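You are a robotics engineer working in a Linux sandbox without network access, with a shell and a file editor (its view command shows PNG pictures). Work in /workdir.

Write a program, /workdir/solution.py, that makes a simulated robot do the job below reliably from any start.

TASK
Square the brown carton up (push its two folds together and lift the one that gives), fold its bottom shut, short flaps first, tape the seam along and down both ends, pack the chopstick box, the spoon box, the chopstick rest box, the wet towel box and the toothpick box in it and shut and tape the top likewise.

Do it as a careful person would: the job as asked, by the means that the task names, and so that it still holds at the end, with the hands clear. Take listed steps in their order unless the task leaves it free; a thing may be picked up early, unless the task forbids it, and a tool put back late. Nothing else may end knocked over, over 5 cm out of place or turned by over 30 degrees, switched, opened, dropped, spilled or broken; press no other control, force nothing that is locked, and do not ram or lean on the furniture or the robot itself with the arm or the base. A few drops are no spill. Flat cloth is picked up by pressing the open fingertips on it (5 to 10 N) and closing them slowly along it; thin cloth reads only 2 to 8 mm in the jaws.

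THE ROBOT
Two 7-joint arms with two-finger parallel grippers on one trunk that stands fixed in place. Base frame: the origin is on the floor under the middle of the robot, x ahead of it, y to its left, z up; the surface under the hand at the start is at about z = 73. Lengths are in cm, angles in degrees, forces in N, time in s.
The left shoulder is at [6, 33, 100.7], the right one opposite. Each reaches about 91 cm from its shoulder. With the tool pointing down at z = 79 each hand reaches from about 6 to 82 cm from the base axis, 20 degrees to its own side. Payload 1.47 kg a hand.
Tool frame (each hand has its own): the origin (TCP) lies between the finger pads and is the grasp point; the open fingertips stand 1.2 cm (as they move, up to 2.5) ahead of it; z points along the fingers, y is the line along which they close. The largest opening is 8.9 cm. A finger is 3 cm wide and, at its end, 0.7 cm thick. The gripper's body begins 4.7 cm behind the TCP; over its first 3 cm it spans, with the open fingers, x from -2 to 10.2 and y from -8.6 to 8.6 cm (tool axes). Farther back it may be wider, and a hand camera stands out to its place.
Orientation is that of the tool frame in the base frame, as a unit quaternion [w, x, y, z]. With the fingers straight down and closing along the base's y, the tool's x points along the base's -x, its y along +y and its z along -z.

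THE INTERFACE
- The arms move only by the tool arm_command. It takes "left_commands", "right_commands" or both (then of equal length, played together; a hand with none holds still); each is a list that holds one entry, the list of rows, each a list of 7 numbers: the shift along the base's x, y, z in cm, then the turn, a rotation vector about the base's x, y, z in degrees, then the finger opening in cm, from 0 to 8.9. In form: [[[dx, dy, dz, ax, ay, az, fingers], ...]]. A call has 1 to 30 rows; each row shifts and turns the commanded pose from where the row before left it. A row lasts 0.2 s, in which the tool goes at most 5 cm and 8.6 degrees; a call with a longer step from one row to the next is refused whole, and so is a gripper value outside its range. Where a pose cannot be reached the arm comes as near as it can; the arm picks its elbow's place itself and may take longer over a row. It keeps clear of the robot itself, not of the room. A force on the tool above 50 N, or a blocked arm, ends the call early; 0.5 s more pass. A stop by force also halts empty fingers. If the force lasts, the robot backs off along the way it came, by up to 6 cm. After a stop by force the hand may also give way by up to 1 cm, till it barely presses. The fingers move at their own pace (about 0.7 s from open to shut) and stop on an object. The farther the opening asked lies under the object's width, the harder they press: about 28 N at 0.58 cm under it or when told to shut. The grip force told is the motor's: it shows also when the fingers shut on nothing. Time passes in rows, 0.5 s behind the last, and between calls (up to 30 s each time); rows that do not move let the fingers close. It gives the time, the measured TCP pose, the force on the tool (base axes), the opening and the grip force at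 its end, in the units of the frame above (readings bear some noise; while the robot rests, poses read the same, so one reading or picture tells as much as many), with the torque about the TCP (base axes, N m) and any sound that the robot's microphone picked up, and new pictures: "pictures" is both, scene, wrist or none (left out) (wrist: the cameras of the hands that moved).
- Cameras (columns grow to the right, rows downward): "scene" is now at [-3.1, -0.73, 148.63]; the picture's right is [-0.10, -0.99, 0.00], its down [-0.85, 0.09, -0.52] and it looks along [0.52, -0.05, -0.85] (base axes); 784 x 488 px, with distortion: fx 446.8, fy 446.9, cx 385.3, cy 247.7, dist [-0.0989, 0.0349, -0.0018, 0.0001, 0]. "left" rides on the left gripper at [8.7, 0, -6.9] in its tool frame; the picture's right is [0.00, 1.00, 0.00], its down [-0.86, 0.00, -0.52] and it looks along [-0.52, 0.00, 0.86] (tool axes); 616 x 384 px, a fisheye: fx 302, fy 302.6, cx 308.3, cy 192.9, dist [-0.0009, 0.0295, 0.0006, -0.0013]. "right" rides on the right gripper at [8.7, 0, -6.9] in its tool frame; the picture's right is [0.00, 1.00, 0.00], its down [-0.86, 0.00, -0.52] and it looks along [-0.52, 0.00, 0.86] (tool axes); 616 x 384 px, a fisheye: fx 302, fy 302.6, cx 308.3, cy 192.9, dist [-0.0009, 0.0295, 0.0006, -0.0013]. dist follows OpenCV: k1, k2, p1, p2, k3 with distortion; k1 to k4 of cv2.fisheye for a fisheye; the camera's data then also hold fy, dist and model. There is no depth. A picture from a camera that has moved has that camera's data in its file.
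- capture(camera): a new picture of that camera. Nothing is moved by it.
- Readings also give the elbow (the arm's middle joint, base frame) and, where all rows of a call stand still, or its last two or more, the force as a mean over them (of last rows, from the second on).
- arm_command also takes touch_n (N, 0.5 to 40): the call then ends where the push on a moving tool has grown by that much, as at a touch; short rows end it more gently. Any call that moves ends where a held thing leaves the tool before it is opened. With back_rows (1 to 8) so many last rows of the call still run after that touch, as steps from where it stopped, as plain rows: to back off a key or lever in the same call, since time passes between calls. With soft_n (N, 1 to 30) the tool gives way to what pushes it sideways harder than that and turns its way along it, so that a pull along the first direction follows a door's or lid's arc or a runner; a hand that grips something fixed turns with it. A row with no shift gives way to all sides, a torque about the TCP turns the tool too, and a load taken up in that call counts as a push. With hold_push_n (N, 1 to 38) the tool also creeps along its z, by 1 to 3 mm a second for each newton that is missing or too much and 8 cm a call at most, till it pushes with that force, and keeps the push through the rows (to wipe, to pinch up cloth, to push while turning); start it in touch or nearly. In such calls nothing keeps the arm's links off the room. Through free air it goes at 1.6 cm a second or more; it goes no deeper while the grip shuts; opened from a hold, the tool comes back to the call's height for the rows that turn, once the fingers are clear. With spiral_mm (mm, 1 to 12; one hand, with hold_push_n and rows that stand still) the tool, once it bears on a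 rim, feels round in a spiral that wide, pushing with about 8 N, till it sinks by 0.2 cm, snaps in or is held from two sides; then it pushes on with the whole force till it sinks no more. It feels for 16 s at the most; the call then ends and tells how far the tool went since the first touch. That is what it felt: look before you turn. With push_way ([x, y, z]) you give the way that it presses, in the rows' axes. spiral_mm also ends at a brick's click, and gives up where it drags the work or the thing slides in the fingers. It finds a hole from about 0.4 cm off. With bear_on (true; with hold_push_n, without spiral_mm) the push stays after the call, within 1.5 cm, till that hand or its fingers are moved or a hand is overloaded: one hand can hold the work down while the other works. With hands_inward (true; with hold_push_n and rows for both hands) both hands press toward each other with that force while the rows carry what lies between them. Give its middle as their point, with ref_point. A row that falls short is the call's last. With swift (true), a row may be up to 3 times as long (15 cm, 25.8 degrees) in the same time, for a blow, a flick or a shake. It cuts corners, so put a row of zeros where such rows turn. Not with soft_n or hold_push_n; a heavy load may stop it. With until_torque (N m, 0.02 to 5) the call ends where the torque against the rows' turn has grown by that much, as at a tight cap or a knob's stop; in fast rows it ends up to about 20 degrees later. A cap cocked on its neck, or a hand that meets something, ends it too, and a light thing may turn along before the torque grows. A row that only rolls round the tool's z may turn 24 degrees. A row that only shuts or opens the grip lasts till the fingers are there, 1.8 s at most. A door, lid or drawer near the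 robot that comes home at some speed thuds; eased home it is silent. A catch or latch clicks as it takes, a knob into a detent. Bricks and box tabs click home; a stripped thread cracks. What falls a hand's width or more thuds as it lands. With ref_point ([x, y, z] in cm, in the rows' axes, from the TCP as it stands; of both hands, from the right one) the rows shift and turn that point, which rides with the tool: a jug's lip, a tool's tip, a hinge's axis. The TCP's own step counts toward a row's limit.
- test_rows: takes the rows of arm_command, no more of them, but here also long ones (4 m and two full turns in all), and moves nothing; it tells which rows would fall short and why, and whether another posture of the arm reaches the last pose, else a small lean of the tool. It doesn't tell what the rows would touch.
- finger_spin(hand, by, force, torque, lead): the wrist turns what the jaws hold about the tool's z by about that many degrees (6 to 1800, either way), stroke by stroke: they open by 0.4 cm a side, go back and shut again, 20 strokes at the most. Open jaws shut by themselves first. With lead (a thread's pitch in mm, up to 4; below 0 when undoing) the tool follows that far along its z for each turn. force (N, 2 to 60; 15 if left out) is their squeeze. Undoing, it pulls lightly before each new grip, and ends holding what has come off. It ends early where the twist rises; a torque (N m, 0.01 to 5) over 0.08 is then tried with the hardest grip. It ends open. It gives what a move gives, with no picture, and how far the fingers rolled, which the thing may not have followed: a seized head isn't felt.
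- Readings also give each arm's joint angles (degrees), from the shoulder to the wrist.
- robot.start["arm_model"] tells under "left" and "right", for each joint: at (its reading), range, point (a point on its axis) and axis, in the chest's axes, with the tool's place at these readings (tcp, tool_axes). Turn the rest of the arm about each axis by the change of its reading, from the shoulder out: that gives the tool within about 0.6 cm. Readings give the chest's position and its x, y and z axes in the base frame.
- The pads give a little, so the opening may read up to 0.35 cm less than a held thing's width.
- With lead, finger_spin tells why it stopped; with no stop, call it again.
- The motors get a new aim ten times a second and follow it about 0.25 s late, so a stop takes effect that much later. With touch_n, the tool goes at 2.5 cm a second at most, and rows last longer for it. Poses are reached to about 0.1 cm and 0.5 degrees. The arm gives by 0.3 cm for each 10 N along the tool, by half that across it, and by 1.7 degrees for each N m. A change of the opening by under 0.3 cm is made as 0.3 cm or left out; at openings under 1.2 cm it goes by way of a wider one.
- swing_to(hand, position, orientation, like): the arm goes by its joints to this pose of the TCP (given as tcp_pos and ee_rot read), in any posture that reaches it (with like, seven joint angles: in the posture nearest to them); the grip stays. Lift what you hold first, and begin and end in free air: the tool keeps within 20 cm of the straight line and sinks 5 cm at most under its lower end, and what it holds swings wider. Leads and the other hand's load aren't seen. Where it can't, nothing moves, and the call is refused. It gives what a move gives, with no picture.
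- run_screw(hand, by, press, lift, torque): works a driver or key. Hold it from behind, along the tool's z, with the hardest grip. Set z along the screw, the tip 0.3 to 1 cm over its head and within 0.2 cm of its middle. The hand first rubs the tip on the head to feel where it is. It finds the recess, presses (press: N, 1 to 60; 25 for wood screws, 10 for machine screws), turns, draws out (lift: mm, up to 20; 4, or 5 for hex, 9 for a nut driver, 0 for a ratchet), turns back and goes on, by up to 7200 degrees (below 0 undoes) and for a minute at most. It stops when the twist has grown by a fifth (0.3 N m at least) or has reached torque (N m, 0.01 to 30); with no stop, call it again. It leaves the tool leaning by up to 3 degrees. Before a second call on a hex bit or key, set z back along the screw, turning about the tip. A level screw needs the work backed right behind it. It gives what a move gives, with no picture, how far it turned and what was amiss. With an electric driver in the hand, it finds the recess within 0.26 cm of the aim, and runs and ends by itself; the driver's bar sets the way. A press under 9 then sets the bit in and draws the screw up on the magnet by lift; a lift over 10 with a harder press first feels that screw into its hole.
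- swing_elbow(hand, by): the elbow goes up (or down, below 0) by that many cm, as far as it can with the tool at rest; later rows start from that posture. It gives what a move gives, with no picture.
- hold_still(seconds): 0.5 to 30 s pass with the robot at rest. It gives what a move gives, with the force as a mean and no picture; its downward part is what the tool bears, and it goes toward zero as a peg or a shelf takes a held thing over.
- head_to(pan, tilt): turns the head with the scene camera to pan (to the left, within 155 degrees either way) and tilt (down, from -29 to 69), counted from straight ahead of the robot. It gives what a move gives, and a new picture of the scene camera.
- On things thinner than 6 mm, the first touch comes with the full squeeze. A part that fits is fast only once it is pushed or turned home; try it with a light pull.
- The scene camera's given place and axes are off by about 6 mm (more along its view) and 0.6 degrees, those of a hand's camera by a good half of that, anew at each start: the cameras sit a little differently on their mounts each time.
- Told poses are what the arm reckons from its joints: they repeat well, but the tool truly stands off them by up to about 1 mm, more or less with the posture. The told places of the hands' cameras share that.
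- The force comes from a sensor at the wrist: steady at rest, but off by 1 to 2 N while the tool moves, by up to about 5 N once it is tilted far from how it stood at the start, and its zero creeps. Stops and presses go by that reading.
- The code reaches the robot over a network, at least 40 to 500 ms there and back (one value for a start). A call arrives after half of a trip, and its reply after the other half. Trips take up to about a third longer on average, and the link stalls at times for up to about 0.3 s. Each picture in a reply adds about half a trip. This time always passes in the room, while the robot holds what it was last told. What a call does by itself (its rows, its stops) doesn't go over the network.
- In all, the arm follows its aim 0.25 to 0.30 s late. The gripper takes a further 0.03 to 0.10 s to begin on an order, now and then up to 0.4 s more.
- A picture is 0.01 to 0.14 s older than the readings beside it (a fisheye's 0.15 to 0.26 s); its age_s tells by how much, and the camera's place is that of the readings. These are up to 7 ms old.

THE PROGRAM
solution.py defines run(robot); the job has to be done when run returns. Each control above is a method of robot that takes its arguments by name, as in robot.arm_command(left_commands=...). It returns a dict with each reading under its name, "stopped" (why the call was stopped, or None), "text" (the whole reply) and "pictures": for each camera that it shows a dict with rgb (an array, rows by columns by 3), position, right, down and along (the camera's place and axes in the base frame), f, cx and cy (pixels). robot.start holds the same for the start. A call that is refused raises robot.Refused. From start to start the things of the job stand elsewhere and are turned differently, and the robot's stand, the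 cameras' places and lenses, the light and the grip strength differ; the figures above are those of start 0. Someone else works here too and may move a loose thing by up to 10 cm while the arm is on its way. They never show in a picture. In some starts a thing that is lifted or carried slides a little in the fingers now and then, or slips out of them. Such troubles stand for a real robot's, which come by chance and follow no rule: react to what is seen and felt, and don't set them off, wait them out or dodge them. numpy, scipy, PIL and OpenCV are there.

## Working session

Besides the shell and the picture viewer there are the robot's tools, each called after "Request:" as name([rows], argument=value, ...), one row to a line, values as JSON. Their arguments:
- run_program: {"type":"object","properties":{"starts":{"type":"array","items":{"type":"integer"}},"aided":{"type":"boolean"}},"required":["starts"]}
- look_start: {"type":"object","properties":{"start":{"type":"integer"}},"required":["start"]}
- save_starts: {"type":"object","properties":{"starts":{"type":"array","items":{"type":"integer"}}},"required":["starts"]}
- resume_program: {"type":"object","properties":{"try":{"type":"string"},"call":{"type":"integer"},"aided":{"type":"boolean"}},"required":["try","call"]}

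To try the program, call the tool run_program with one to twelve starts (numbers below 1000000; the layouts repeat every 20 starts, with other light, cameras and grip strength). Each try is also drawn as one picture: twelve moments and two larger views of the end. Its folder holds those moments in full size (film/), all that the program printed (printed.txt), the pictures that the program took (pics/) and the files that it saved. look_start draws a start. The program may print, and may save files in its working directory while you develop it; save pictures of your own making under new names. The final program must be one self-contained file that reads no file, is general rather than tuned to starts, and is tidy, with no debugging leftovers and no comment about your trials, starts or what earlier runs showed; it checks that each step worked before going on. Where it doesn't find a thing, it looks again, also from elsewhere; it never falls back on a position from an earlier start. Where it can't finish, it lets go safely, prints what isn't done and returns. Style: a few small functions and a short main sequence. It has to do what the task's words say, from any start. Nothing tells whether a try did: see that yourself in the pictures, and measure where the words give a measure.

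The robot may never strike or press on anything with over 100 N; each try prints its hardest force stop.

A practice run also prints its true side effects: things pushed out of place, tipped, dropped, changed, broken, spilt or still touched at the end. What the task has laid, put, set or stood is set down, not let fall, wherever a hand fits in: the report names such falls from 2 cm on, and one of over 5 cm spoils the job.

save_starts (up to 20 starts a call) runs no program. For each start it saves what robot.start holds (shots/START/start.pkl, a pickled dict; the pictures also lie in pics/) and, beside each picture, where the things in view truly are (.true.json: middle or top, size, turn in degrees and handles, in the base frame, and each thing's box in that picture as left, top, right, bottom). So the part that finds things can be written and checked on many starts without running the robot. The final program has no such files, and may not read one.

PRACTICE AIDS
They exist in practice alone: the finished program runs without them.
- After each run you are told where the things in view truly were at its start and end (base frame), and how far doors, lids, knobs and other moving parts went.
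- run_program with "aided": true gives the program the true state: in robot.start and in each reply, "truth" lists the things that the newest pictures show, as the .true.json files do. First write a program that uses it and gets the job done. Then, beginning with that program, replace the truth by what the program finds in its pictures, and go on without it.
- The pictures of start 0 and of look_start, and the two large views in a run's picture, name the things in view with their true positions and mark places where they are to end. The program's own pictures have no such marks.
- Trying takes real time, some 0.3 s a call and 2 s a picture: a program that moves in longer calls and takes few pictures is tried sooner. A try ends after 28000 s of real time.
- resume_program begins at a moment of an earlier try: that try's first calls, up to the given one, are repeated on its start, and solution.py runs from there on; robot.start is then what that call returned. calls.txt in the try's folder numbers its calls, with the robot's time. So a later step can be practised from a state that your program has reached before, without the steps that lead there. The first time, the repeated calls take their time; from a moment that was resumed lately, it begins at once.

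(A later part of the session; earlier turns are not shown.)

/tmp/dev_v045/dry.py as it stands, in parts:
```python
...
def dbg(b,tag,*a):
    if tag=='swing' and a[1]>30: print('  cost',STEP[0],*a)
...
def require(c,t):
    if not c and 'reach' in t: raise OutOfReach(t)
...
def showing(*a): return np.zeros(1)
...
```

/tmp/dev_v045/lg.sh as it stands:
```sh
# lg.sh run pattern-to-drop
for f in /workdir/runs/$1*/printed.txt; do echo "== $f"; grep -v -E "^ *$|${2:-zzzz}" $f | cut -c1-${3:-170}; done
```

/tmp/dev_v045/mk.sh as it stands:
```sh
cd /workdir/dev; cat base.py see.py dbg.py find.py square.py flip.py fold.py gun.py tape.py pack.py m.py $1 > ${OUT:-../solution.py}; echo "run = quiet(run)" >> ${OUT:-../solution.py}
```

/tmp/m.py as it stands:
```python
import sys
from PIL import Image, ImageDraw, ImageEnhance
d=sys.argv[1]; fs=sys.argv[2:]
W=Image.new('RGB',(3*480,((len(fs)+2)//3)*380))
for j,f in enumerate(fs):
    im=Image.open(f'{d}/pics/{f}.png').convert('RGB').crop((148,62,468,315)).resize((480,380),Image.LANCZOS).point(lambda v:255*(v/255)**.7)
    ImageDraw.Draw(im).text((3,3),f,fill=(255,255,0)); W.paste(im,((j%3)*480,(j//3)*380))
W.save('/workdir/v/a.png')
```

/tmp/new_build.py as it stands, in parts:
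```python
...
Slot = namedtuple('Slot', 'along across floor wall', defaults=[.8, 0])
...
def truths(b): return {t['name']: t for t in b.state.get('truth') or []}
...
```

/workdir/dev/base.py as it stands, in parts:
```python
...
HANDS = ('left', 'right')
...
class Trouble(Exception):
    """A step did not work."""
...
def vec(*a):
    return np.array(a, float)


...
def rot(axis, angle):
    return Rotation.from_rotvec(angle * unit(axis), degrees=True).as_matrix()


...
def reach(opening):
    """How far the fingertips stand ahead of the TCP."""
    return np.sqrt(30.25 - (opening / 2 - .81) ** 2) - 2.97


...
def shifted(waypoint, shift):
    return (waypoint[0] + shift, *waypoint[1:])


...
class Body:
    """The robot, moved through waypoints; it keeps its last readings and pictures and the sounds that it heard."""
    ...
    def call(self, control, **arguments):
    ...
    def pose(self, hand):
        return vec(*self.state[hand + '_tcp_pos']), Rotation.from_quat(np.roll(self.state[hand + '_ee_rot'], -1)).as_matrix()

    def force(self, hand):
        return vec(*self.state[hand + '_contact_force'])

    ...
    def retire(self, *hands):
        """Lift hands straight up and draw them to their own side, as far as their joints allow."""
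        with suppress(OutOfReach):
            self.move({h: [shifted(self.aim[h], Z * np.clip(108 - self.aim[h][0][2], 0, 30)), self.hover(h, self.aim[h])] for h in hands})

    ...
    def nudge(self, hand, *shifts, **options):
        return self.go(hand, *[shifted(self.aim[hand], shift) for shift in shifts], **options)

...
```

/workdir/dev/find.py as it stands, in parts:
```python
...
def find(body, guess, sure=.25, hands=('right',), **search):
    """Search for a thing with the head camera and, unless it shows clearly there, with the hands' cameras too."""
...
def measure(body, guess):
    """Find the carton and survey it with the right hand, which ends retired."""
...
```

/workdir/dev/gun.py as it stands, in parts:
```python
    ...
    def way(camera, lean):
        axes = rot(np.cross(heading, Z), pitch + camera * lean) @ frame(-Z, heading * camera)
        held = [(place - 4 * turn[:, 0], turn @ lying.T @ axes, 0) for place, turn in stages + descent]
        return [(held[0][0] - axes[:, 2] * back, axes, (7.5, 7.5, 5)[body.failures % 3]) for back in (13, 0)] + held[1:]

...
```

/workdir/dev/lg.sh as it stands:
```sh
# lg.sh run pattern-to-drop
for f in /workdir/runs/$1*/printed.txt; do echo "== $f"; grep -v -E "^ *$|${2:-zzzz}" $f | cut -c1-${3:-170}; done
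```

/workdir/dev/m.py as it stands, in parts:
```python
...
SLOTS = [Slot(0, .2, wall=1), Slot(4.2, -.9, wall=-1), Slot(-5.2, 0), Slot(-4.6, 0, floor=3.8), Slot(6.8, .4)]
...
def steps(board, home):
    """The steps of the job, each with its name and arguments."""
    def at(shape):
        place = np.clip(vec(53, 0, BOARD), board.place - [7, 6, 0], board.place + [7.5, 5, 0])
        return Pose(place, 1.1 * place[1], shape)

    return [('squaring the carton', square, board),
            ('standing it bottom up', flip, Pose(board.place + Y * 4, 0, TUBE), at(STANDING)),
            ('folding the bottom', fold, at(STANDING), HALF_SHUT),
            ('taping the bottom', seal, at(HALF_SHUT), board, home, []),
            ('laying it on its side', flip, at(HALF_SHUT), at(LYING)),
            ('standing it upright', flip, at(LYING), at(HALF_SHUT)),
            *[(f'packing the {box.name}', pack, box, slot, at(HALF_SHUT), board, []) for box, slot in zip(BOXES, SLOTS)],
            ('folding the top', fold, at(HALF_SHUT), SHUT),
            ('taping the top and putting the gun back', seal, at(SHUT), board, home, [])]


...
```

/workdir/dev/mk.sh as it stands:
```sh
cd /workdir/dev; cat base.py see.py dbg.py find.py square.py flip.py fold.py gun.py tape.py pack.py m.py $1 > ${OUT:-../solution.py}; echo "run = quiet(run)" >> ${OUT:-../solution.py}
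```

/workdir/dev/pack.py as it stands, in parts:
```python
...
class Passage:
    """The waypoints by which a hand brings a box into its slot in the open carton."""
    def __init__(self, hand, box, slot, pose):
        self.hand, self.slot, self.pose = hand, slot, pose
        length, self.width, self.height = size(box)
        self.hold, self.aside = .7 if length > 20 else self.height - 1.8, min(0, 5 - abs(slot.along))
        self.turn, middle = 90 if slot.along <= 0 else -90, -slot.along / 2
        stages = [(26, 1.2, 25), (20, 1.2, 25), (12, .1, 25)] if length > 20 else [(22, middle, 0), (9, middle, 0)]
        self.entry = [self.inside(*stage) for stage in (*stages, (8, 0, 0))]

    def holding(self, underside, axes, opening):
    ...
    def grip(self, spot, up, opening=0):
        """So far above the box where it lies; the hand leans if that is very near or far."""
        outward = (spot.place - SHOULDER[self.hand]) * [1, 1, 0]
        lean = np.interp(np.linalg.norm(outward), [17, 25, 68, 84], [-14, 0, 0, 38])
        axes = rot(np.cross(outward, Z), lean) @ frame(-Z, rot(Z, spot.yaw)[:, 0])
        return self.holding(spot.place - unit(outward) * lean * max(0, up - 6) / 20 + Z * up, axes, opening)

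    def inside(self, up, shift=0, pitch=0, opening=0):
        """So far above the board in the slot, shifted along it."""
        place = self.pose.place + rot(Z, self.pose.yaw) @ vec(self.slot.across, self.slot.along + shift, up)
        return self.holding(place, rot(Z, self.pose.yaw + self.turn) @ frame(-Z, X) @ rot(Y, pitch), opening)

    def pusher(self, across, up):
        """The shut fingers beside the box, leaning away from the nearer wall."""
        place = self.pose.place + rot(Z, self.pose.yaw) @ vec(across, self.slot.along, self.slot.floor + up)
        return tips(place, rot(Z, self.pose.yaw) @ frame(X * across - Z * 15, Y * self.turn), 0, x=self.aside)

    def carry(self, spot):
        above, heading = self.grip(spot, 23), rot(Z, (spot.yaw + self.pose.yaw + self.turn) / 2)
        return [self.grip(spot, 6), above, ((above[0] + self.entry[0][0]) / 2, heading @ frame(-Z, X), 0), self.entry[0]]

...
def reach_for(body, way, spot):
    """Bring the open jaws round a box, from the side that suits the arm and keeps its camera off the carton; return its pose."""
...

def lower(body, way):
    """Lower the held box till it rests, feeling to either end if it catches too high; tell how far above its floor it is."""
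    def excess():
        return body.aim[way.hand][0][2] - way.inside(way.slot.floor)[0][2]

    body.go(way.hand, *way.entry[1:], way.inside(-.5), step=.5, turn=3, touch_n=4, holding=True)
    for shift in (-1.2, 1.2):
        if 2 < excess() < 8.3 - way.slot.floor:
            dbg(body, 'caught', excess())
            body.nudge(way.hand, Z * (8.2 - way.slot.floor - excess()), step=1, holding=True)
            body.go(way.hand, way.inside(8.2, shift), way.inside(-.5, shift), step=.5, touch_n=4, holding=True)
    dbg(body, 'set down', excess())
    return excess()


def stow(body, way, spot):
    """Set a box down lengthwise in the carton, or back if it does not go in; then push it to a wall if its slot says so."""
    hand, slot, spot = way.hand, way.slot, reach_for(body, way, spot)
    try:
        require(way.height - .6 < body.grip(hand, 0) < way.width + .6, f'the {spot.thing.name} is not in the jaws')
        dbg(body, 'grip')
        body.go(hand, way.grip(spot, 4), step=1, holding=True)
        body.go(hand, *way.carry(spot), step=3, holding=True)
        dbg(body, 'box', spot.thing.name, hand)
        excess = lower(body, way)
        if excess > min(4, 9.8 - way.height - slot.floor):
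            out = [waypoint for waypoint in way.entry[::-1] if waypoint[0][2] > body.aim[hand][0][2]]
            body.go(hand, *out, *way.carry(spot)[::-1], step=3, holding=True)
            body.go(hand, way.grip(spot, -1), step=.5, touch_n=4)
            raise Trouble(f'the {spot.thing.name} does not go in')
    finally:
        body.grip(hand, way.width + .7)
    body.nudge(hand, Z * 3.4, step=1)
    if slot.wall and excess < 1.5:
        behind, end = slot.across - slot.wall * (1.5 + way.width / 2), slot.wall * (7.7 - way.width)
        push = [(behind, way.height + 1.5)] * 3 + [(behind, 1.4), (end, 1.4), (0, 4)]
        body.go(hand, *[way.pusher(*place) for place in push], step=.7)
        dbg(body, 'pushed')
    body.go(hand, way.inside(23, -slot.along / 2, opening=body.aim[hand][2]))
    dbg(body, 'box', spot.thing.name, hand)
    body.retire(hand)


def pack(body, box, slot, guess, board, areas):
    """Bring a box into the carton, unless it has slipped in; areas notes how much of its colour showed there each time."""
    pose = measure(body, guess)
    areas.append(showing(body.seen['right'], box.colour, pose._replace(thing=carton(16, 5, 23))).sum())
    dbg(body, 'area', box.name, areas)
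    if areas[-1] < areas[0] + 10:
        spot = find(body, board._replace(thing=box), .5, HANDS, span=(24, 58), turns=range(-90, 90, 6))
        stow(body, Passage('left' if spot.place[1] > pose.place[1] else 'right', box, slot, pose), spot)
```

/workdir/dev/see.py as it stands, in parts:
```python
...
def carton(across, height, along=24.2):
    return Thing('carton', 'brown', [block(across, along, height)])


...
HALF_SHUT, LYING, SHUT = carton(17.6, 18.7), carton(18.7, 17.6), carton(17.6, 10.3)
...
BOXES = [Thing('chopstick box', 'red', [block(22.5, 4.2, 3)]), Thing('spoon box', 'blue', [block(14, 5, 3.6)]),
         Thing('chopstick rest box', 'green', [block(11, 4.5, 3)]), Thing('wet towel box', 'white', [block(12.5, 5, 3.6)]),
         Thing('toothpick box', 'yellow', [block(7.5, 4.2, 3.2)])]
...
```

View /workdir/v/a.png

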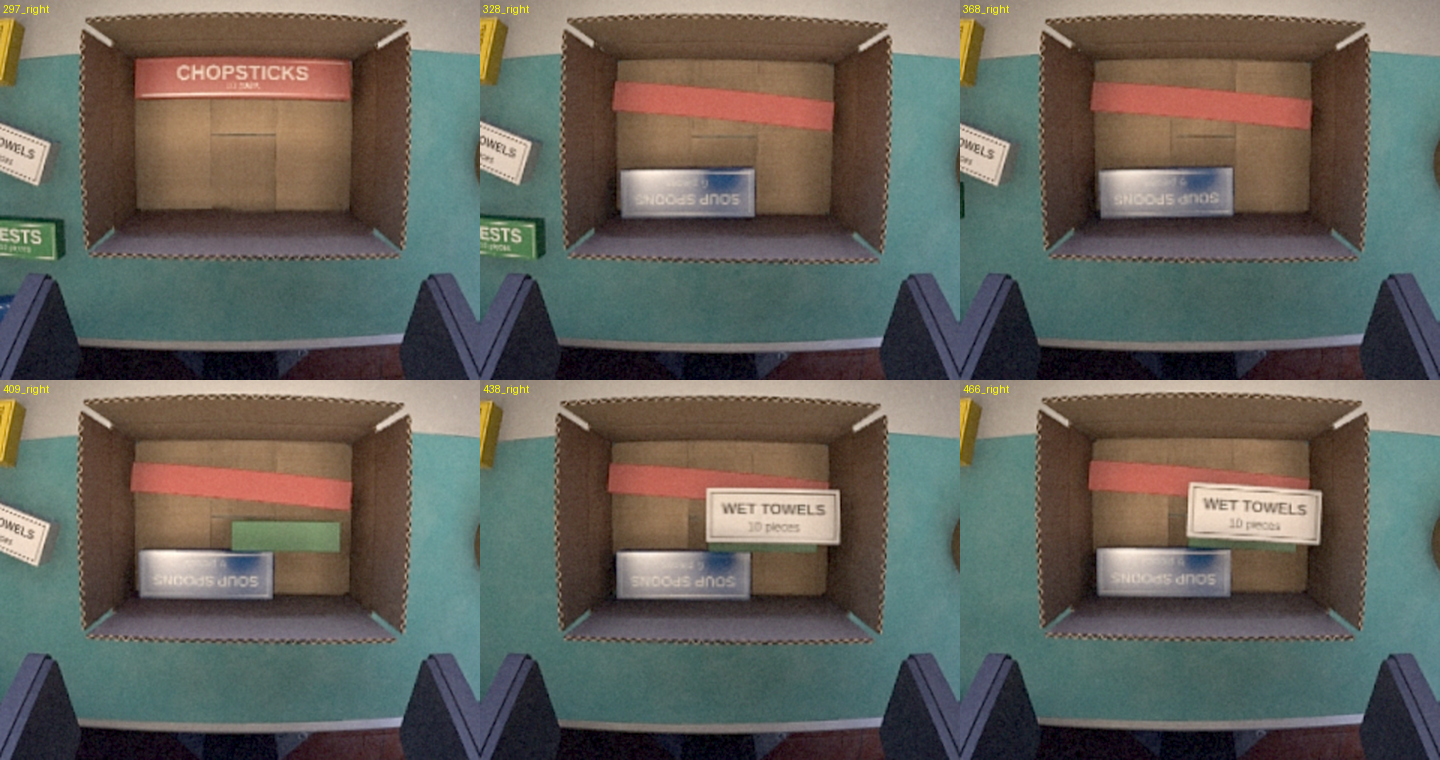

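```bash
cd /workdir; sed -n '20,50p' runs/048_start110/calls.txt | tr '\n' ';'; echo; sed -n '255,259p' runs/048_start107/calls.txt | tr '\n' ';'; grep -n '' runs/048_start107/calls.txt | sed -n '255,259p' | tr '\n' ';'; cat > dev/x_push.py <<'E'


_steps = steps
def steps(board, home):
    return _steps(board, home)[7:8]
_go = Body.go
def go(body, hand, *way, **k):
    if sys._getframe(1).f_code.co_name not in ('stow',) or k.get('step') != .7: return _go(body, hand, *way, **k)
    for w in way[2:]:
        _go(body, hand, w, **k); f = body.force(hand); body.call(body.robot.capture, camera='scene'); T = truths(body)
        print('   tip', body.pose(hand)[0] + body.pose(hand)[1][:, 2] * reach(0), f, *[(n[:9], T[n].get('centre', T[n].get('top')), T[n]['yaw'], T[n].get('tilt')) for n in ('chopstick box', 'spoon box', 'brown carton') if n in T])
import sys
Body.go = go
E
sh dev/mk.sh x_push.py
```

```text
20 42.4 s swing_to;21 44.1 s swing_to;22 47.3 s arm_command;23 47.8 s capture;24 50.1 s arm_command;25 52.7 s arm_command;26 55.3 s arm_command;27 56.6 s arm_command;28 59.0 s arm_command;29 62.4 s arm_command;30 62.9 s capture;31 65.0 s swing_to;32 67.9 s arm_command;33 69.3 s hold_still;34 69.7 s capture;35 74.2 s arm_command;36 75.4 s swing_to;37 77.9 s swing_to;38 81.0 s arm_command;39 81.5 s capture;40 83.8 s arm_command;41 86.4 s arm_command;42 89.1 s arm_command;43 90.2 s arm_command;44 92.9 s arm_command;45 94.0 s arm_command;46 97.5 s arm_command;47 99.2 s arm_command;48 100.5 s arm_command;49 104.7 s arm_command;50 109.8 s arm_command;
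255 558.4 s arm_command;256 560.9 s arm_command;257 564.5 s arm_command;258 564.6 s capture;259 568.4 s swing_to;255:255 558.4 s arm_command;256:256 560.9 s arm_command;257:257 564.5 s arm_command;258:258 564.6 s capture;259:259 568.4 s swing_to;
```

Request:
resume_program(try="048_start107", call=257, aided=true)

```text
start 107: the program ran to its end; ended at 649 s after 53 calls; force stops 0; side effects: none; picture: runs/049_start107/film.png
truly, at the start (base frame, cm): brown carton middle [44.7, 4.0, 74.0], turned -89.0 degrees; chopstick box middle [41.0, -51.3, 75.3], turned -162.0 degrees; brown carton inside top [40.3, 4.0, 82.6], turned -89.0 degrees; spoon box middle [30.0, 33.5, 75.6], turned 100.0 degrees; chopstick rest box middle [41.2, 26.5, 75.3], turned -92.0 degrees; wet towel box middle [52.2, 27.4, 75.6], turned -111.0 degrees; toothpick box middle [63.3, 28.4, 75.3], turned 174.0 degrees; brown carton back wall middle [44.9, -13.0, 75.0], turned to 178.0 degrees (shut 90.0, open 0.0); teal prep board middle [45.3, -5.5, 73.4], turned -89.0 degrees; brown carton back top flap middle [54.3, -12.9, 75.0], turned to 0.0 degrees (shut 90.0, open 0.0); brown carton back bottom flap middle [35.5, -13.1, 75.0], turned to 0.0 degrees (shut 90.0, open 0.0); brown carton left wall middle [44.7, 7.5, 74.7], turned to 2.0 degrees (shut 90.0, open 0.0); brown carton front top flap middle [54.1, 4.1, 74.0], turned to 0.0 degrees (shut 90.0, open 0.0); brown carton front bottom flap middle [35.4, 3.9, 74.0], turned to 0.0 degrees (shut 90.0, open 0.0); brown carton left top flap middle [53.7, 7.6, 74.7], turned to 0.0 degrees (shut 90.0, open 0.0); brown carton left bottom flap middle [35.7, 7.4, 74.7], turned to 0.0 degrees (shut 90.0, open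 0.0)
truly, at the end (base frame, cm): brown carton middle [61.3, -0.6, 79.0], turned -91.0 degrees; chopstick box middle [58.9, -0.4, 76.0], turned -90.0 degrees; brown carton inside top [52.6, -0.5, 74.6], turned -91.0 degrees; spoon box middle [46.6, 3.4, 76.3], turned 89.0 degrees; chopstick rest box middle [41.2, 26.5, 75.3], turned -92.0 degrees; wet towel box middle [52.2, 27.4, 75.6], turned -111.0 degrees; toothpick box middle [63.3, 28.4, 75.3], turned 174.0 degrees; brown carton right top flap middle [52.4, -12.6, 88.0], turned to 1.5 degrees (shut 90.0, open 0.0); brown carton left top flap middle [52.7, 11.6, 88.0], turned to 1.3 degrees (shut 90.0, open 0.0); brown carton back top flap middle [44.0, -0.5, 88.4], turned to 1.2 degrees (shut 90.0, open 0.0)
truly, parts that move: brown carton back wall turns from 90 (shut) to 0 (open) degrees: 178 at the start, 45 to 178 on the way, 90.2 at the end; brown carton back top flap turns from 90 (shut) to 0 (open) degrees: 0 at the start, -0.6 to 5 on the way, 1.2 at the end; brown carton back bottom flap turns from 90 (shut) to 0 (open) degrees: 0 at the start, 0 to 90.3 on the way, 90 at the end; brown carton left wall turns from 90 (shut) to 0 (open) degrees: 2 at the start, 2 to 135 on the way, 89.8 at the end; brown carton front top flap turns from 90 (shut) to 0 (open) degrees: 0 at the start, -0.7 to 4.1 on the way, -0.7 at the end; brown carton front bottom flap turns from 90 (shut) to 0 (open) degrees: 0 at the start, -1.5 to 90.3 on the way, 90.1 at the end; brown carton left top flap turns from 90 (shut) to 0 (open) degrees: 0 at the start, 0 to 3.1 on the way, 1.3 at the end; brown carton left bottom flap turns from 90 (shut) to 0 (open) degrees: 0 at the start, 0 to 97.4 on the way, 89.8 at the end
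```

```bash
cd /workdir; sh dev/lg.sh 049_start107 'swing|bare|spot' 260 | tail -22
```

```text
  578 survey GUN [ 42.8 -37. ] 2.2 q 0.68 err [ 0.4 -0.3  1.2]
  578 mount [-2.9  1.  -1.2] r[ 43.4 -28.2 101.6]F[-1  0 -1]w8.9
  583 find HALF_SHUT [54.  0.] 0.0 q 0.44 err [1.3 0.5 1. ]
  588 survey HALF_SHUT [52.8 -0.6] -0.7 q 0.89 err [ 0.1 -0.1  0.3]
  592 area spoon box [np.float32(0.0)]
  592 find BOXES[1] [32. 33.] 66 q 0.30 err [  2.   -0.5 -34. ]
  600 find BOXES[1] [30.5 33.5] -78 q 0.50 0.85 err [0.5 0.  2. ]
  605 survey BOXES[1] [30.2 33.7] -79.5 q 0.89 err [0.2 0.2 0.5]
  611 straddle 1.8 0 l[30.2 33.7 83.9]F[0 0 0]w6.8
  615 grip l[30.2 33.6 77.9]F[0 0 0]w5.0
  622 box spoon box ([51.9, 1.3, 97.5], 89.0, 2) tcp [51.9  1.5 99.8] carton [52.7, -0.6, 74.6] -91.0
      moved spoon box [51.9, 1.3, 97.6] [52.0, 3.5, 76.4] 89.0 1
  632 set down -0.01 l[52.   3.6 78.6]F[ 0  0 -2]w5.0
   tip [55.9  3.5 79.6] [ 0.1  0.1 -0.5] ('chopstick', [59.0, -0.4, 76.0], -90.0, 0) ('spoon box', [52.0, 3.5, 76.3], 89.0, 0) ('brown car', [61.4, -0.7, 79.0], -91.0, 90)
   tip [56.   3.5 76.5] [-4.   3.6  9.2] ('chopstick', [59.0, -0.4, 76.0], -90.0, 0) ('spoon box', [51.8, 3.5, 76.3], 89.0, 0) ('brown car', [61.4, -0.7, 79.0], -91.0, 90)
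   tip [50.2  3.7 76. ] [ 2.   0.5 -0.4] ('chopstick', [58.9, -0.4, 76.0], -90.0, 0) ('spoon box', [46.6, 3.4, 76.3], 89.0, 0) ('brown car', [61.3, -0.6, 79.0], -91.0, 90)
   tip [52.8  3.6 78.5] [ 0.3  0.  -0.3] ('chopstick', [58.9, -0.4, 76.0], -90.0, 0) ('spoon box', [46.6, 3.4, 76.3], 89.0, 0) ('brown car', [61.3, -0.6, 79.0], -91.0, 90)
      moved spoon box [52.0, 3.5, 76.4] [46.6, 3.4, 76.3] 89.0 0
  644 pushed l[52.8  3.6 81. ]F[0 0 0]w0.0
  645 box spoon box ([46.6, 3.4, 76.3], 89.0, 0) tcp [ 51.9   1.5 100.8] carton [52.6, -0.5, 74.6] -91.0
  649 angles W - - - B - - - - T 1.3 1.5 - 1.2 [61.3, -0.6, 79.0] -91.0 90
The carton is packed and taped.
```

```bash
cd /workdir/dev; python3 - <<'E'
s=open('pack.py').read()
def sub(a,b):
    global s
    assert s.count(a)==1,a; s=s.replace(a,b)
sub('''        self.turn, middle = 90 if slot.along <= 0 else -90, -slot.along / 2
        stages = [(26, 1.2, 25), (20, 1.2, 25), (12, .1, 25)] if length > 20 else [(22, middle, 0), (9, middle, 0)]
        self.entry = [self.inside(*stage) for stage in (*stages, (8, 0, 0))]
''','''        self.turn, middle, low = 90 if slot.along <= 0 else -90, -slot.along / 2, 8 if length > 10 else 10
        stages = [(26, 1.2, 25), (20, 1.2, 25), (12, .1, 25)] if length > 20 else [(22, middle), (low + 1, middle)]
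        self.entry = [self.inside(*stage) for stage in stages] + [self.inside(low)]
''')
sub(s[s.index('def lower('):s.index('def stow(')],'''def lower(body, way):
    """Lower the held box till it rests, at the lowest place nearby if it catches; tell how far above its floor that is."""
    hand, slot, top = way.hand, way.slot, way.entry[-1][0][2]

    def settle(*waypoints):
        body.go(hand, *waypoints, step=.5, turn=3, touch_n=4, holding=True)
        dbg(body, 'set down', body.aim[hand][0][2] - way.inside(slot.floor)[0][2])
        return body.aim[hand][0][2] - way.inside(slot.floor)[0][2]

    def retry(offset):
        body.nudge(hand, Z * (top - body.aim[hand][0][2]), step=1, holding=True)
        return settle(*[shifted(waypoint, rot(Z, way.pose.yaw) @ (*offset, 0)) for waypoint in (way.entry[-1], way.inside(-.5))])

    excess = {(0, 0): settle(*way.entry[1:], way.inside(-.5))}
    if excess[0, 0] < 2 or body.aim[hand][0][2] > top + .3:
        return excess[0, 0]
    for offset in ((0, -1.2), (0, 1.2), (-1 - slot.across, 0), (1 - slot.across, 0)):
        excess[offset] = retry(offset)
        if excess[offset] < 2:
            return excess[offset]
    return retry(min(excess, key=excess.get))


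def push_aside(body, way):
    """Push the box that has just been set down to its long wall, going deeper only when clear of its neighbour."""
    side = way.slot.wall
    behind, end = way.slot.across - side * (1.15 + way.width / 2), side * (7.7 - way.width)
    places = [(behind, way.height + 1.5)] * 3 + [(behind, way.height - .7), (behind + side * 1.8, 1.4), (end, 1.4), (0, 4)]
    body.go(way.hand, *[way.pusher(*place) for place in places], step=.7)
    dbg(body, 'pushed')


''')
sub(s[s.index('def stow('):],'''def stow(body, way, spot):
    """Set a box down lengthwise in the carton, or back where it was if it does not go in; tell whether it did."""
    hand, slot, spot = way.hand, way.slot, reach_for(body, way, spot)
    try:
        require(way.height - .6 < body.grip(hand, 0) < way.width + .6, f'the {spot.thing.name} is not in the jaws')
        dbg(body, 'grip')
        body.go(hand, way.grip(spot, 4), step=1, holding=True)
        body.go(hand, *way.carry(spot), step=3, holding=True)
        dbg(body, 'box', spot.thing.name, hand)
        excess = lower(body, way)
        if excess > min(4.6, 9.8 - way.height - slot.floor):
            out = [waypoint for waypoint in way.entry[::-1] if waypoint[0][2] > body.aim[hand][0][2]]
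            body.go(hand, *out, *way.carry(spot)[::-1], step=3, holding=True)
            body.go(hand, way.grip(spot, -1), step=.5, touch_n=4)
            return False
    finally:
        body.grip(hand, way.width + .7)
    body.nudge(hand, Z * 3.4, step=1)
    if slot.wall and excess < 1.5:
        push_aside(body, way)
    body.go(hand, way.inside(23, -slot.along / 2, opening=body.aim[hand][2]))
    dbg(body, 'box', spot.thing.name, hand)
    body.retire(hand)
    return True


def pack(body, box, slots, guess, board, areas):
    """Bring a box into one of two slots, unless it has slipped in; areas notes how much of its colour showed inside each time."""
    pose = measure(body, guess)
    areas.append(showing(body.seen['right'], box.colour, pose._replace(thing=carton(16, 5, 23))).sum())
    dbg(body, 'area', box.name, areas)
    if areas[-1] < areas[0] + 10:
        spot = find(body, board._replace(thing=box), .5, HANDS, span=(24, 58), turns=range(-90, 90, 6))
        if not stow(body, Passage('left' if spot.place[1] > pose.place[1] else 'right', box, slots[0], pose), spot):
            slots.reverse()
            raise Trouble(f'the {box.name} does not go in')
''')
open('pack.py','w').write(s)
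s=open('m.py').read()
sub('''            *[(f'packing the {box.name}', pack, box, slot, at(HALF_SHUT), board, []) for box, slot in zip(BOXES, SLOTS)],
''','''            *[(f'packing the {box.name}', pack, box, [slot, slot._replace(along=-slot.along)], at(HALF_SHUT), board, [])
              for box, slot in zip(BOXES, SLOTS)],
''')
open('m.py','w').write(s)
E
sed -i "s/not in ('stow',)/not in ('push_aside',)/" x_push.py; sh mk.sh x_push.py; python3 dry.py 7 | tr -s ' ' | cut -c1-150; sh mk.sh x_push.py
```

```text
layout 7
The carton is packed and taped.
 
 11 s
```

Request:
resume_program(try="048_start107", call=257, aided=true)

```text
start 107: the program ran to its end; ended at 649 s after 55 calls; force stops 0; side effects: none; picture: runs/050_start107/film.png
truly, at the start (base frame, cm): brown carton middle [44.7, 4.0, 74.0], turned -89.0 degrees; chopstick box middle [41.0, -51.3, 75.3], turned -162.0 degrees; brown carton inside top [40.3, 4.0, 82.6], turned -89.0 degrees; spoon box middle [30.0, 33.5, 75.6], turned 100.0 degrees; chopstick rest box middle [41.2, 26.5, 75.3], turned -92.0 degrees; wet towel box middle [52.2, 27.4, 75.6], turned -111.0 degrees; toothpick box middle [63.3, 28.4, 75.3], turned 174.0 degrees; brown carton back wall middle [44.9, -13.0, 75.0], turned to 178.0 degrees (shut 90.0, open 0.0); teal prep board middle [45.3, -5.5, 73.4], turned -89.0 degrees; brown carton back top flap middle [54.3, -12.9, 75.0], turned to 0.0 degrees (shut 90.0, open 0.0); brown carton back bottom flap middle [35.5, -13.1, 75.0], turned to 0.0 degrees (shut 90.0, open 0.0); brown carton left wall middle [44.7, 7.5, 74.7], turned to 2.0 degrees (shut 90.0, open 0.0); brown carton front top flap middle [54.1, 4.1, 74.0], turned to 0.0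 degrees (shut 90.0, open 0.0); brown carton front bottom flap middle [35.4, 3.9, 74.0], turned to 0.0 degrees (shut 90.0, open 0.0); brown carton left top flap middle [53.7, 7.6, 74.7], turned to 0.0 degrees (shut 90.0, open 0.0); brown carton left bottom flap middle [35.7, 7.4, 74.7], turned to 0.0 degrees (shut 90.0, open 0.0)
truly, at the end (base frame, cm): brown carton middle [61.3, -0.7, 79.0], turned -91.0 degrees; chopstick box middle [58.9, -0.4, 76.0], turned -90.0 degrees; brown carton inside top [52.7, -0.6, 74.6], turned -91.0 degrees; spoon box middle [48.0, 3.4, 76.3], turned 89.0 degrees; chopstick rest box middle [41.2, 26.5, 75.3], turned -92.0 degrees; wet towel box middle [52.2, 27.4, 75.6], turned -111.0 degrees; toothpick box middle [63.3, 28.4, 75.3], turned 174.0 degrees; brown carton right top flap middle [52.5, -12.6, 88.0], turned to 1.5 degrees (shut 90.0, open 0.0); brown carton left top flap middle [52.8, 11.5, 88.0], turned to 1.3 degrees (shut 90.0, open 0.0); brown carton back top flap middle [44.1, -0.5, 88.4], turned to 1.1 degrees (shut 90.0, open 0.0)
truly, parts that move: brown carton back wall turns from 90 (shut) to 0 (open) degrees: 178 at the start, 90.2 to 178 on the way, 90.2 at the end; brown carton back top flap turns from 90 (shut) to 0 (open) degrees: 0 at the start, 0 to 1.2 on the way, 1.1 at the end; brown carton back bottom flap turns from 90 (shut) to 0 (open) degrees: 0 at the start, 0 to 90 on the way, 90 at the end; brown carton left wall turns from 90 (shut) to 0 (open) degrees: 2 at the start, 2 to 89.8 on the way, 89.8 at the end; brown carton front top flap turns from 90 (shut) to 0 (open) degrees: 0 at the start, -0.7 to 0 on the way, -0.7 at the end; brown carton front bottom flap turns from 90 (shut) to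 0 (open) degrees: 0 at the start, 0 to 90.1 on the way, 90.1 at the end; brown carton left top flap turns from 90 (shut) to 0 (open) degrees: 0 at the start, 0 to 1.3 on the way, 1.3 at the end; brown carton left bottom flap turns from 90 (shut) to 0 (open) degrees: 0 at the start, 0 to 89.9 on the way, 89.8 at the end
```

```bash
cd /workdir; sh dev/lg.sh 050_start107 'swing|bare|spot' 200 | tail -13; awk '$2>790 && $2<800' runs/048_start107/calls.txt;  awk '$2>625 && $2<637' runs/048_start107/calls.txt
```

```text
  621 box spoon box ([52.0, 1.4, 97.5], 89.0, 1) tcp [52.   1.5 99.8] carton [52.7, -0.6, 74.6] -91.0
      moved spoon box [52.0, 1.3, 97.6] [52.0, 3.4, 76.4] 89.0 1
  632 set down -0.07 l[52.   3.6 78.6]F[ 0  0 -2]w5.0
   tip [55.6  3.6 79.7] [ 0.2  0.  -0.1] ('chopstick', [59.0, -0.4, 76.0], -90.0, 0) ('spoon box', [52.0, 3.4, 76.3], 89.0, 0) ('brown car', [61.4, -0.7, 79.0], -91.0, 90)
   tip [55.6  3.5 77.5] [-0.2  0.2  0.8] ('chopstick', [59.0, -0.4, 76.0], -90.0, 0) ('spoon box', [52.0, 3.4, 76.3], 89.0, 0) ('brown car', [61.4, -0.7, 79.0], -91.0, 90)
   tip [54.9  3.5 77.4] [ 8.   1.1 15.6] ('chopstick', [59.0, -0.4, 76.0], -90.0, 0) ('spoon box', [51.7, 3.4, 76.3], 89.0, 0) ('brown car', [61.4, -0.7, 79.0], -91.0, 90)
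   tip [51.1  3.5 77.1] [ 7.2  0.3 15. ] ('chopstick', [58.9, -0.4, 76.0], -90.0, 0) ('spoon box', [48.0, 3.4, 76.3], 89.0, 0) ('brown car', [61.4, -0.7, 79.0], -91.0, 90)
   tip [52.8  3.6 78.6] [ 0.   0.  -0.3] ('chopstick', [58.9, -0.4, 76.0], -90.0, 0) ('spoon box', [48.0, 3.4, 76.3], 89.0, 0) ('brown car', [61.3, -0.7, 79.0], -91.0, 90)
      moved spoon box [52.0, 3.4, 76.4] [48.0, 3.4, 76.3] 89.0 0
  644 pushed l[52.8  3.6 81. ]F[0 0 0]w0.0
  646 box spoon box ([48.0, 3.4, 76.3], 89.0, 0) tcp [ 51.9   1.5 100.8] carton [52.7, -0.6, 74.6] -91.0
  649 angles W - - - B - - - - T 1.3 1.5 - 1.1 [61.3, -0.7, 79.0] -91.0 90
The carton is packed and taped.
366 790.1 s arm_command
367 793.8 s arm_command
368 793.9 s capture
369 795.8 s swing_to
370 798.2 s arm_command
371 799.4 s hold_still
372 799.5 s capture
285 625.3 s arm_command
286 627.1 s arm_command
287 630.5 s arm_command
288 630.7 s capture
289 631.8 s swing_to
290 634.7 s arm_command
291 635.8 s hold_still
292 636.0 s capture
```

```bash
cd /workdir/dev; python3 - <<'E'
s=open('pack.py').read()
def sub(a,b):
    global s
    assert s.count(a)==1,a; s=s.replace(a,b)
sub(s[s.index('def push_aside('):s.index('def stow(')],'''def push_aside(body, way):
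    """Push the box that has just been set down to its long wall, by its upper edge so as to stay clear of its neighbour."""
    behind, end = way.slot.across - way.slot.wall * (1.5 + way.width / 2), way.slot.wall * (7.6 - way.width)
    places = [(behind, 1.5)] * 3 + [(behind, -.8), (end, -.8), (0, 1)]
    body.go(way.hand, *[way.pusher(across, way.height + up) for across, up in places], step=.7)
    dbg(body, 'pushed')


''')
open('pack.py','w').write(s)
E
sh mk.sh x_push.py
```

```text
(no output)
```

Request:
resume_program(try="048_start107", call=257, aided=true)

```text
start 107: the program ran to its end; ended at 648 s after 53 calls; force stops 0; side effects: none; picture: runs/051_start107/film.png
truly, at the start (base frame, cm): brown carton middle [44.7, 4.0, 74.0], turned -89.0 degrees; chopstick box middle [41.0, -51.3, 75.3], turned -162.0 degrees; brown carton inside top [40.3, 4.0, 82.6], turned -89.0 degrees; spoon box middle [30.0, 33.5, 75.6], turned 100.0 degrees; chopstick rest box middle [41.2, 26.5, 75.3], turned -92.0 degrees; wet towel box middle [52.2, 27.4, 75.6], turned -111.0 degrees; toothpick box middle [63.3, 28.4, 75.3], turned 174.0 degrees; brown carton back wall middle [44.9, -13.0, 75.0], turned to 178.0 degrees (shut 90.0, open 0.0); teal prep board middle [45.3, -5.5, 73.4], turned -89.0 degrees; brown carton back top flap middle [54.3, -12.9, 75.0], turned to 0.0 degrees (shut 90.0, open 0.0); brown carton back bottom flap middle [35.5, -13.1, 75.0], turned to 0.0 degrees (shut 90.0, open 0.0); brown carton left wall middle [44.7, 7.5, 74.7], turned to 2.0 degrees (shut 90.0, open 0.0); brown carton front top flap middle [54.1, 4.1, 74.0], turned to 0.0 degrees (shut 90.0, open 0.0); brown carton front bottom flap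 middle [35.4, 3.9, 74.0], turned to 0.0 degrees (shut 90.0, open 0.0); brown carton left top flap middle [53.7, 7.6, 74.7], turned to 0.0 degrees (shut 90.0, open 0.0); brown carton left bottom flap middle [35.7, 7.4, 74.7], turned to 0.0 degrees (shut 90.0, open 0.0)
truly, at the end (base frame, cm): brown carton middle [61.4, -0.7, 79.0], turned -91.0 degrees; chopstick box middle [59.0, -0.4, 76.0], turned -90.0 degrees; brown carton inside top [52.7, -0.6, 74.6], turned -91.0 degrees; spoon box middle [47.3, 3.7, 76.3], turned 89.0 degrees; chopstick rest box middle [41.2, 26.5, 75.3], turned -92.0 degrees; wet towel box middle [52.2, 27.4, 75.6], turned -111.0 degrees; toothpick box middle [63.3, 28.4, 75.3], turned 174.0 degrees; brown carton right top flap middle [52.6, -12.6, 88.0], turned to 1.5 degrees (shut 90.0, open 0.0); brown carton left top flap middle [52.9, 11.5, 88.0], turned to 1.3 degrees (shut 90.0, open 0.0); brown carton back top flap middle [44.1, -0.5, 88.4], turned to 1.2 degrees (shut 90.0, open 0.0)
truly, parts that move: brown carton back wall turns from 90 (shut) to 0 (open) degrees: 178 at the start, 90.2 to 178 on the way, 90.2 at the end; brown carton back top flap turns from 90 (shut) to 0 (open) degrees: 0 at the start, 0 to 1.2 on the way, 1.2 at the end; brown carton back bottom flap turns from 90 (shut) to 0 (open) degrees: 0 at the start, 0 to 90 on the way, 90 at the end; brown carton left wall turns from 90 (shut) to 0 (open) degrees: 2 at the start, 2 to 89.8 on the way, 89.8 at the end; brown carton front top flap turns from 90 (shut) to 0 (open) degrees: 0 at the start, -0.7 to 0 on the way, -0.7 at the end; brown carton front bottom flap turns from 90 (shut) to 0 (open) degrees: 0 at the start, 0 to 90.1 on the way, 90.1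 at the end; brown carton left top flap turns from 90 (shut) to 0 (open) degrees: 0 at the start, 0 to 1.3 on the way, 1.3 at the end; brown carton left bottom flap turns from 90 (shut) to 0 (open) degrees: 0 at the start, 0 to 89.9 on the way, 89.8 at the end
```

```bash
cd /workdir; sh dev/lg.sh 051_start107 'swing|bare|spot' 200 | tail -11; cat > dev/x_from.py <<'E'


_steps = steps
def steps(board, home):
    return _steps(board, home)[8:11]
E
sh dev/mk.sh x_from.py
```

```text
      moved spoon box [52.0, 1.3, 97.6] [52.0, 3.5, 76.4] 89.0 1
  632 set down -0.02 l[52.   3.7 78.6]F[ 0  0 -2]w5.0
   tip [56.   3.5 79.6] [ 0.4 -0.1 -0.4] ('chopstick', [59.0, -0.4, 76.0], -90.0, 0) ('spoon box', [52.0, 3.5, 76.3], 90.0, 0) ('brown car', [61.4, -0.7, 79.0], -91.0, 90)
   tip [56.   3.5 77.4] [ 0.1  0.1 -0.2] ('chopstick', [59.0, -0.4, 76.0], -90.0, 0) ('spoon box', [52.0, 3.5, 76.3], 90.0, 0) ('brown car', [61.4, -0.7, 79.0], -91.0, 90)
   tip [50.3  3.6 77.3] [ 0.2 -0.2 -0.5] ('chopstick', [59.0, -0.4, 76.0], -90.0, 0) ('spoon box', [47.3, 3.7, 76.3], 89.0, 0) ('brown car', [61.4, -0.7, 79.0], -91.0, 90)
   tip [52.9  3.5 79.2] [-0.1  0.  -0.1] ('chopstick', [59.0, -0.4, 76.0], -90.0, 0) ('spoon box', [47.3, 3.7, 76.3], 89.0, 0) ('brown car', [61.4, -0.7, 79.0], -91.0, 90)
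      moved spoon box [52.0, 3.5, 76.4] [47.3, 3.7, 76.3] 89.0 0
  643 pushed l[52.9  3.5 81.7]F[0 0 0]w0.0
  644 box spoon box ([47.3, 3.7, 76.3], 89.0, 0) tcp [ 52.    1.5 100.8] carton [52.7, -0.6, 74.6] -91.0
  648 angles W - - - B - - - - T 1.3 1.5 - 1.2 [61.4, -0.7, 79.0] -91.0 90
The carton is packed and taped.
```

Request:
resume_program(try="048_start107", call=287, aided=true)

```text
start 107: the program ran to its end; ended at 831 s after 113 calls; force stops 0; side effects: none; picture: runs/052_start107/film.png
truly, at the start (base frame, cm): brown carton middle [44.7, 4.0, 74.0], turned -89.0 degrees; chopstick box middle [41.0, -51.3, 75.3], turned -162.0 degrees; brown carton inside top [40.3, 4.0, 82.6], turned -89.0 degrees; spoon box middle [30.0, 33.5, 75.6], turned 100.0 degrees; chopstick rest box middle [41.2, 26.5, 75.3], turned -92.0 degrees; wet towel box middle [52.2, 27.4, 75.6], turned -111.0 degrees; toothpick box middle [63.3, 28.4, 75.3], turned 174.0 degrees; brown carton back wall middle [44.9, -13.0, 75.0], turned to 178.0 degrees (shut 90.0, open 0.0); teal prep board middle [45.3, -5.5, 73.4], turned -89.0 degrees; brown carton back top flap middle [54.3, -12.9, 75.0], turned to 0.0 degrees (shut 90.0, open 0.0); brown carton back bottom flap middle [35.5, -13.1, 75.0], turned to 0.0 degrees (shut 90.0, open 0.0); brown carton left wall middle [44.7, 7.5, 74.7], turned to 2.0 degrees (shut 90.0, open 0.0); brown carton front top flap middle [54.1, 4.1, 74.0], turned to 0.0 degrees (shut 90.0, open 0.0); brown carton front bottom flap middle [35.4, 3.9, 74.0], turned to 0.0 degrees (shut 90.0, open 0.0); brown carton left top flap middle [53.7, 7.6, 74.7], turned to 0.0 degrees (shut 90.0, open 0.0); brown carton left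 bottom flap middle [35.7, 7.4, 74.7], turned to 0.0 degrees (shut 90.0, open 0.0)
truly, at the end (base frame, cm): brown carton middle [61.3, -0.7, 79.0], turned -91.0 degrees; chopstick box middle [59.0, -0.4, 76.0], turned -90.0 degrees; spoon box middle [46.9, 3.6, 76.3], turned 89.0 degrees; wet towel box middle [52.6, -5.5, 79.3], turned -91.0 degrees; toothpick box middle [53.0, 6.4, 76.1], turned 89.0 degrees; brown carton right top flap middle [52.5, -12.6, 88.0], turned to 1.5 degrees (shut 90.0, open 0.0); brown carton left top flap middle [52.8, 11.5, 88.0], turned to 1.3 degrees (shut 90.0, open 0.0); brown carton back top flap middle [43.9, -0.5, 88.4], turned to -0.5 degrees (shut 90.0, open 0.0)
truly, parts that move: brown carton back wall turns from 90 (shut) to 0 (open) degrees: 178 at the start, 90.2 to 178 on the way, 90.2 at the end; brown carton back top flap turns from 90 (shut) to 0 (open) degrees: 0 at the start, -0.5 to 1.2 on the way, -0.5 at the end; brown carton back bottom flap turns from 90 (shut) to 0 (open) degrees: 0 at the start, 0 to 90 on the way, 90 at the end; brown carton left wall turns from 90 (shut) to 0 (open) degrees: 2 at the start, 2 to 89.8 on the way, 89.8 at the end; brown carton front top flap turns from 90 (shut) to 0 (open) degrees: 0 at the start, -0.7 to 0 on the way, -0.7 at the end; brown carton front bottom flap turns from 90 (shut) to 0 (open) degrees: 0 at the start, 0 to 90.1 on the way, 90 at the end; brown carton left top flap turns from 90 (shut) to 0 (open) degrees: 0 at the start, 0 to 1.3 on the way, 1.3 at the end; brown carton left bottom flap turns from 90 (shut) to 0 (open) degrees: 0 at the start, 0 to 89.9 on the way, 89.7 at the end
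```

```bash
cd /workdir; sh dev/lg.sh 052_start107 'swing|bare|spot|find|survey|straddle' 170 | tail -50
```

```text
== /workdir/runs/052_start107/printed.txt
  645 mount [-2.9  0.9 -1.3] r[ 43.3 -28.2 101.6]F[-1  0  0]w8.9
  659 area chopstick rest box [np.float32(0.0)]
      moved chopstick rest box [41.2, 26.5, 75.3] [43.1, 29.7, 75.3] -93.0 0
      moved chopstick rest box [43.1, 29.7, 75.3] [45.8, 34.3, 75.3] -94.0 0
  690 grip l[45.8 34.6 77.3]F[0 0 0]w4.5
  696 box chopstick rest box ([52.6, -3.4, 97.2], -91.0, 0) tcp [52.7 -3.1 99.2] carton [52.7, -0.6, 74.6] -91.0
      moved chopstick rest box [52.7, -3.4, 97.3] [52.7, -5.9, 76.0] -91.0 0
  708 set down -0.15 l[52.7 -5.6 78. ]F[1 0 0]w4.5
  712 box chopstick rest box ([52.7, -5.9, 76.0], -91.0, 0) tcp [ 52.7  -3.  100.4] carton [52.7, -0.6, 74.6] -91.0
  726 area wet towel box [np.float32(0.0)]
  750 grip l[52.5 27.4 77.9]F[0 0 0]w4.9
  755 box wet towel box ([52.6, -3.2, 97.6], -91.0, 0) tcp [52.6 -3.  99.9] carton [52.7, -0.6, 74.6] -91.0
      moved wet towel box [52.6, -3.2, 97.6] [52.6, -5.5, 79.3] -91.0 0
  766 set down -0.04 l[52.6 -5.3 81.6]F[0 0 0]w4.9
  771 box wet towel box ([52.6, -5.5, 79.3], -91.0, 0) tcp [ 52.6  -3.  100.7] carton [52.7, -0.6, 74.6] -91.0
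  784 area toothpick box [np.float32(0.0)]
  806 grip l[65.4 28.4 77.7]F[0 0 2]w4.1
  812 box toothpick box ([53.0, 2.9, 97.3], 89.0, 11) tcp [53.   0.9 99.7] carton None None
      moved toothpick box [53.0, 2.9, 97.3] [53.1, 6.3, 76.8] 89.0 11
  823 set down 0.78 l[53.   4.3 79.2]F[1 0 0]w4.1
  828 box toothpick box ([53.0, 6.4, 76.1], 89.0, 0) tcp [ 53.    1.  100.5] carton None None
  831 angles W - - - B - - - - T 1.3 1.5 - -0.5 [61.3, -0.7, 79.0] -91.0 90
The carton is packed and taped.
```

```bash
cd /workdir; sed -i 's/way.slot.wall \* (7.6 - way.width)/way.slot.wall * (8 - way.width)/' dev/pack.py; awk '$2>768 && $2<779' runs/052_start107/calls.txt; cat > dev/x_from.py <<'E'


_steps = steps
def steps(board, home):
    s = list(_steps(board, home)[10]); s[3] = [Slot(3, .4), Slot(4.8, .4)]
    return [s]
def calibrate(body, gun):
    body.mount['right'] = vec(-.29, .1, -.12)
    return gun
E
sh dev/mk.sh x_from.py
```

```text
365 768.4 s arm_command
366 770.6 s arm_command
367 770.8 s capture
368 773.8 s arm_command
369 774.0 s capture
370 775.9 s swing_to
371 778.7 s arm_command
```

Request:
resume_program(try="052_start107", call=368, aided=true)

```text
start 107: the program ran to its end; ended at 927 s after 81 calls; force stops 0; side effects: none; picture: runs/053_start107/film.png
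truly, at the start (base frame, cm): brown carton middle [44.7, 4.0, 74.0], turned -89.0 degrees; chopstick box middle [41.0, -51.3, 75.3], turned -162.0 degrees; brown carton inside top [40.3, 4.0, 82.6], turned -89.0 degrees; spoon box middle [30.0, 33.5, 75.6], turned 100.0 degrees; chopstick rest box middle [41.2, 26.5, 75.3], turned -92.0 degrees; wet towel box middle [52.2, 27.4, 75.6], turned -111.0 degrees; toothpick box middle [63.3, 28.4, 75.3], turned 174.0 degrees; brown carton back wall middle [44.9, -13.0, 75.0], turned to 178.0 degrees (shut 90.0, open 0.0); teal prep board middle [45.3, -5.5, 73.4], turned -89.0 degrees; brown carton back top flap middle [54.3, -12.9, 75.0], turned to 0.0 degrees (shut 90.0, open 0.0); brown carton back bottom flap middle [35.5, -13.1, 75.0], turned to 0.0 degrees (shut 90.0, open 0.0); brown carton left wall middle [44.7, 7.5, 74.7], turned to 2.0 degrees (shut 90.0, open 0.0); brown carton front top flap middle [54.1, 4.1, 74.0], turned to 0.0 degrees (shut 90.0, open 0.0); brown carton front bottom flap middle [35.4, 3.9, 74.0], turned to 0.0 degrees (shut 90.0, open 0.0); brown carton left top flap middle [53.7, 7.6, 74.7], turned to 0.0 degrees (shut 90.0, open 0.0); brown carton left bottom flap middle [35.7, 7.4, 74.7], turned to 0.0 degrees (shut 90.0, open 0.0)
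truly, at the end (base frame, cm): brown carton middle [61.4, -0.7, 79.0], turned -91.0 degrees; chopstick box middle [59.0, -0.4, 76.0], turned -90.0 degrees; spoon box middle [46.7, 3.6, 76.3], turned 89.0 degrees; wet towel box middle [52.5, -5.2, 79.3], turned -101.0 degrees; toothpick box middle [53.1, 6.0, 76.1], turned 89.0 degrees; brown carton right top flap middle [52.5, -12.7, 88.0], turned to 1.5 degrees (shut 90.0, open 0.0); brown carton left top flap middle [52.8, 11.5, 88.0], turned to 1.3 degrees (shut 90.0, open 0.0); brown carton back top flap middle [44.0, -0.5, 88.4], turned to -0.5 degrees (shut 90.0, open 0.0)
truly, parts that move: brown carton back wall turns from 90 (shut) to 0 (open) degrees: 178 at the start, 90.2 to 178 on the way, 90.2 at the end; brown carton back top flap turns from 90 (shut) to 0 (open) degrees: 0 at the start, -0.5 to 0 on the way, -0.5 at the end; brown carton back bottom flap turns from 90 (shut) to 0 (open) degrees: 0 at the start, 0 to 90 on the way, 90 at the end; brown carton left wall turns from 90 (shut) to 0 (open) degrees: 2 at the start, 2 to 89.8 on the way, 89.8 at the end; brown carton front top flap turns from 90 (shut) to 0 (open) degrees: 0 at the start, -0.7 to 0 on the way, -0.7 at the end; brown carton front bottom flap turns from 90 (shut) to 0 (open) degrees: 0 at the start, 0 to 90.1 on the way, 90 at the end; brown carton left top flap turns from 90 (shut) to 0 (open) degrees: 0 at the start, 0 to 1.3 on the way, 1.3 at the end; brown carton left bottom flap turns from 90 (shut) to 0 (open) degrees: 0 at the start, 0 to 89.8 on the way, 89.7 at the end
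```

```bash
cd /workdir; sh dev/lg.sh 053_start107 'swing|bare|spot|find|survey|straddle' 170 | tail -50
```

```text
== /workdir/runs/053_start107/printed.txt
  788 area toothpick box [np.float32(0.0)]
  808 grip l[63.6 28.6 77.6]F[0 0 0]w4.1
  814 box toothpick box ([53.0, 1.0, 97.3], 89.0, 10) tcp [53.   0.8 99.7] carton None None
  822 set down 7.3 l[53.   2.3 85.7]F[0 0 1]w4.1
  826 set down 7.33 l[53.2  1.2 85.7]F[0 1 1]w4.1
  830 set down 6.95 l[53.   3.6 85.3]F[0 0 1]w4.1
  834 set down 7.31 l[51.6  2.3 85.7]F[0 0 0]w4.1
  838 set down 7.28 l[53.8  2.4 85.7]F[0 0 0]w4.1
  842 set down 6.99 l[53.   3.6 85.4]F[0 1 1]w4.1
pack: the toothpick box does not go in
      moved toothpick box [53.0, 3.7, 83.0] [63.5, 28.6, 75.3] 175.0 10
  852 angles W 89.8 - 90.2 B 89.7 89.7 90.0 90.0 T 1.3 1.5 -0.7 -0.5 [61.4, -0.7, 79.0] -91.0 90
  866 area toothpick box [np.float32(0.0), np.float32(0.0)]
  894 grip l[63.8 28.8 77.6]F[0 0 0]w4.2
  900 box toothpick box ([53.1, 2.1, 97.3], 90.0, 10) tcp [53.1  1.7 99.6] carton None None
  908 set down 6.84 l[53.2  4.2 85.2]F[0 0 1]w4.2
  912 set down 7.0 l[53.1  3.  85.4]F[0 0 1]w4.2
      moved toothpick box [53.1, 3.4, 83.1] [53.1, 5.7, 76.7] 90.0 11
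  919 set down 0.62 l[53.1  5.4 79. ]F[0 0 1]w4.1
  923 box toothpick box ([53.1, 6.0, 76.1], 89.0, 0) tcp [ 53.    1.8 100.7] carton None None
  927 angles W - - - B - - - - T 1.3 1.5 - -0.5 [61.4, -0.7, 79.0] -91.0 90
The carton is packed and taped.
```

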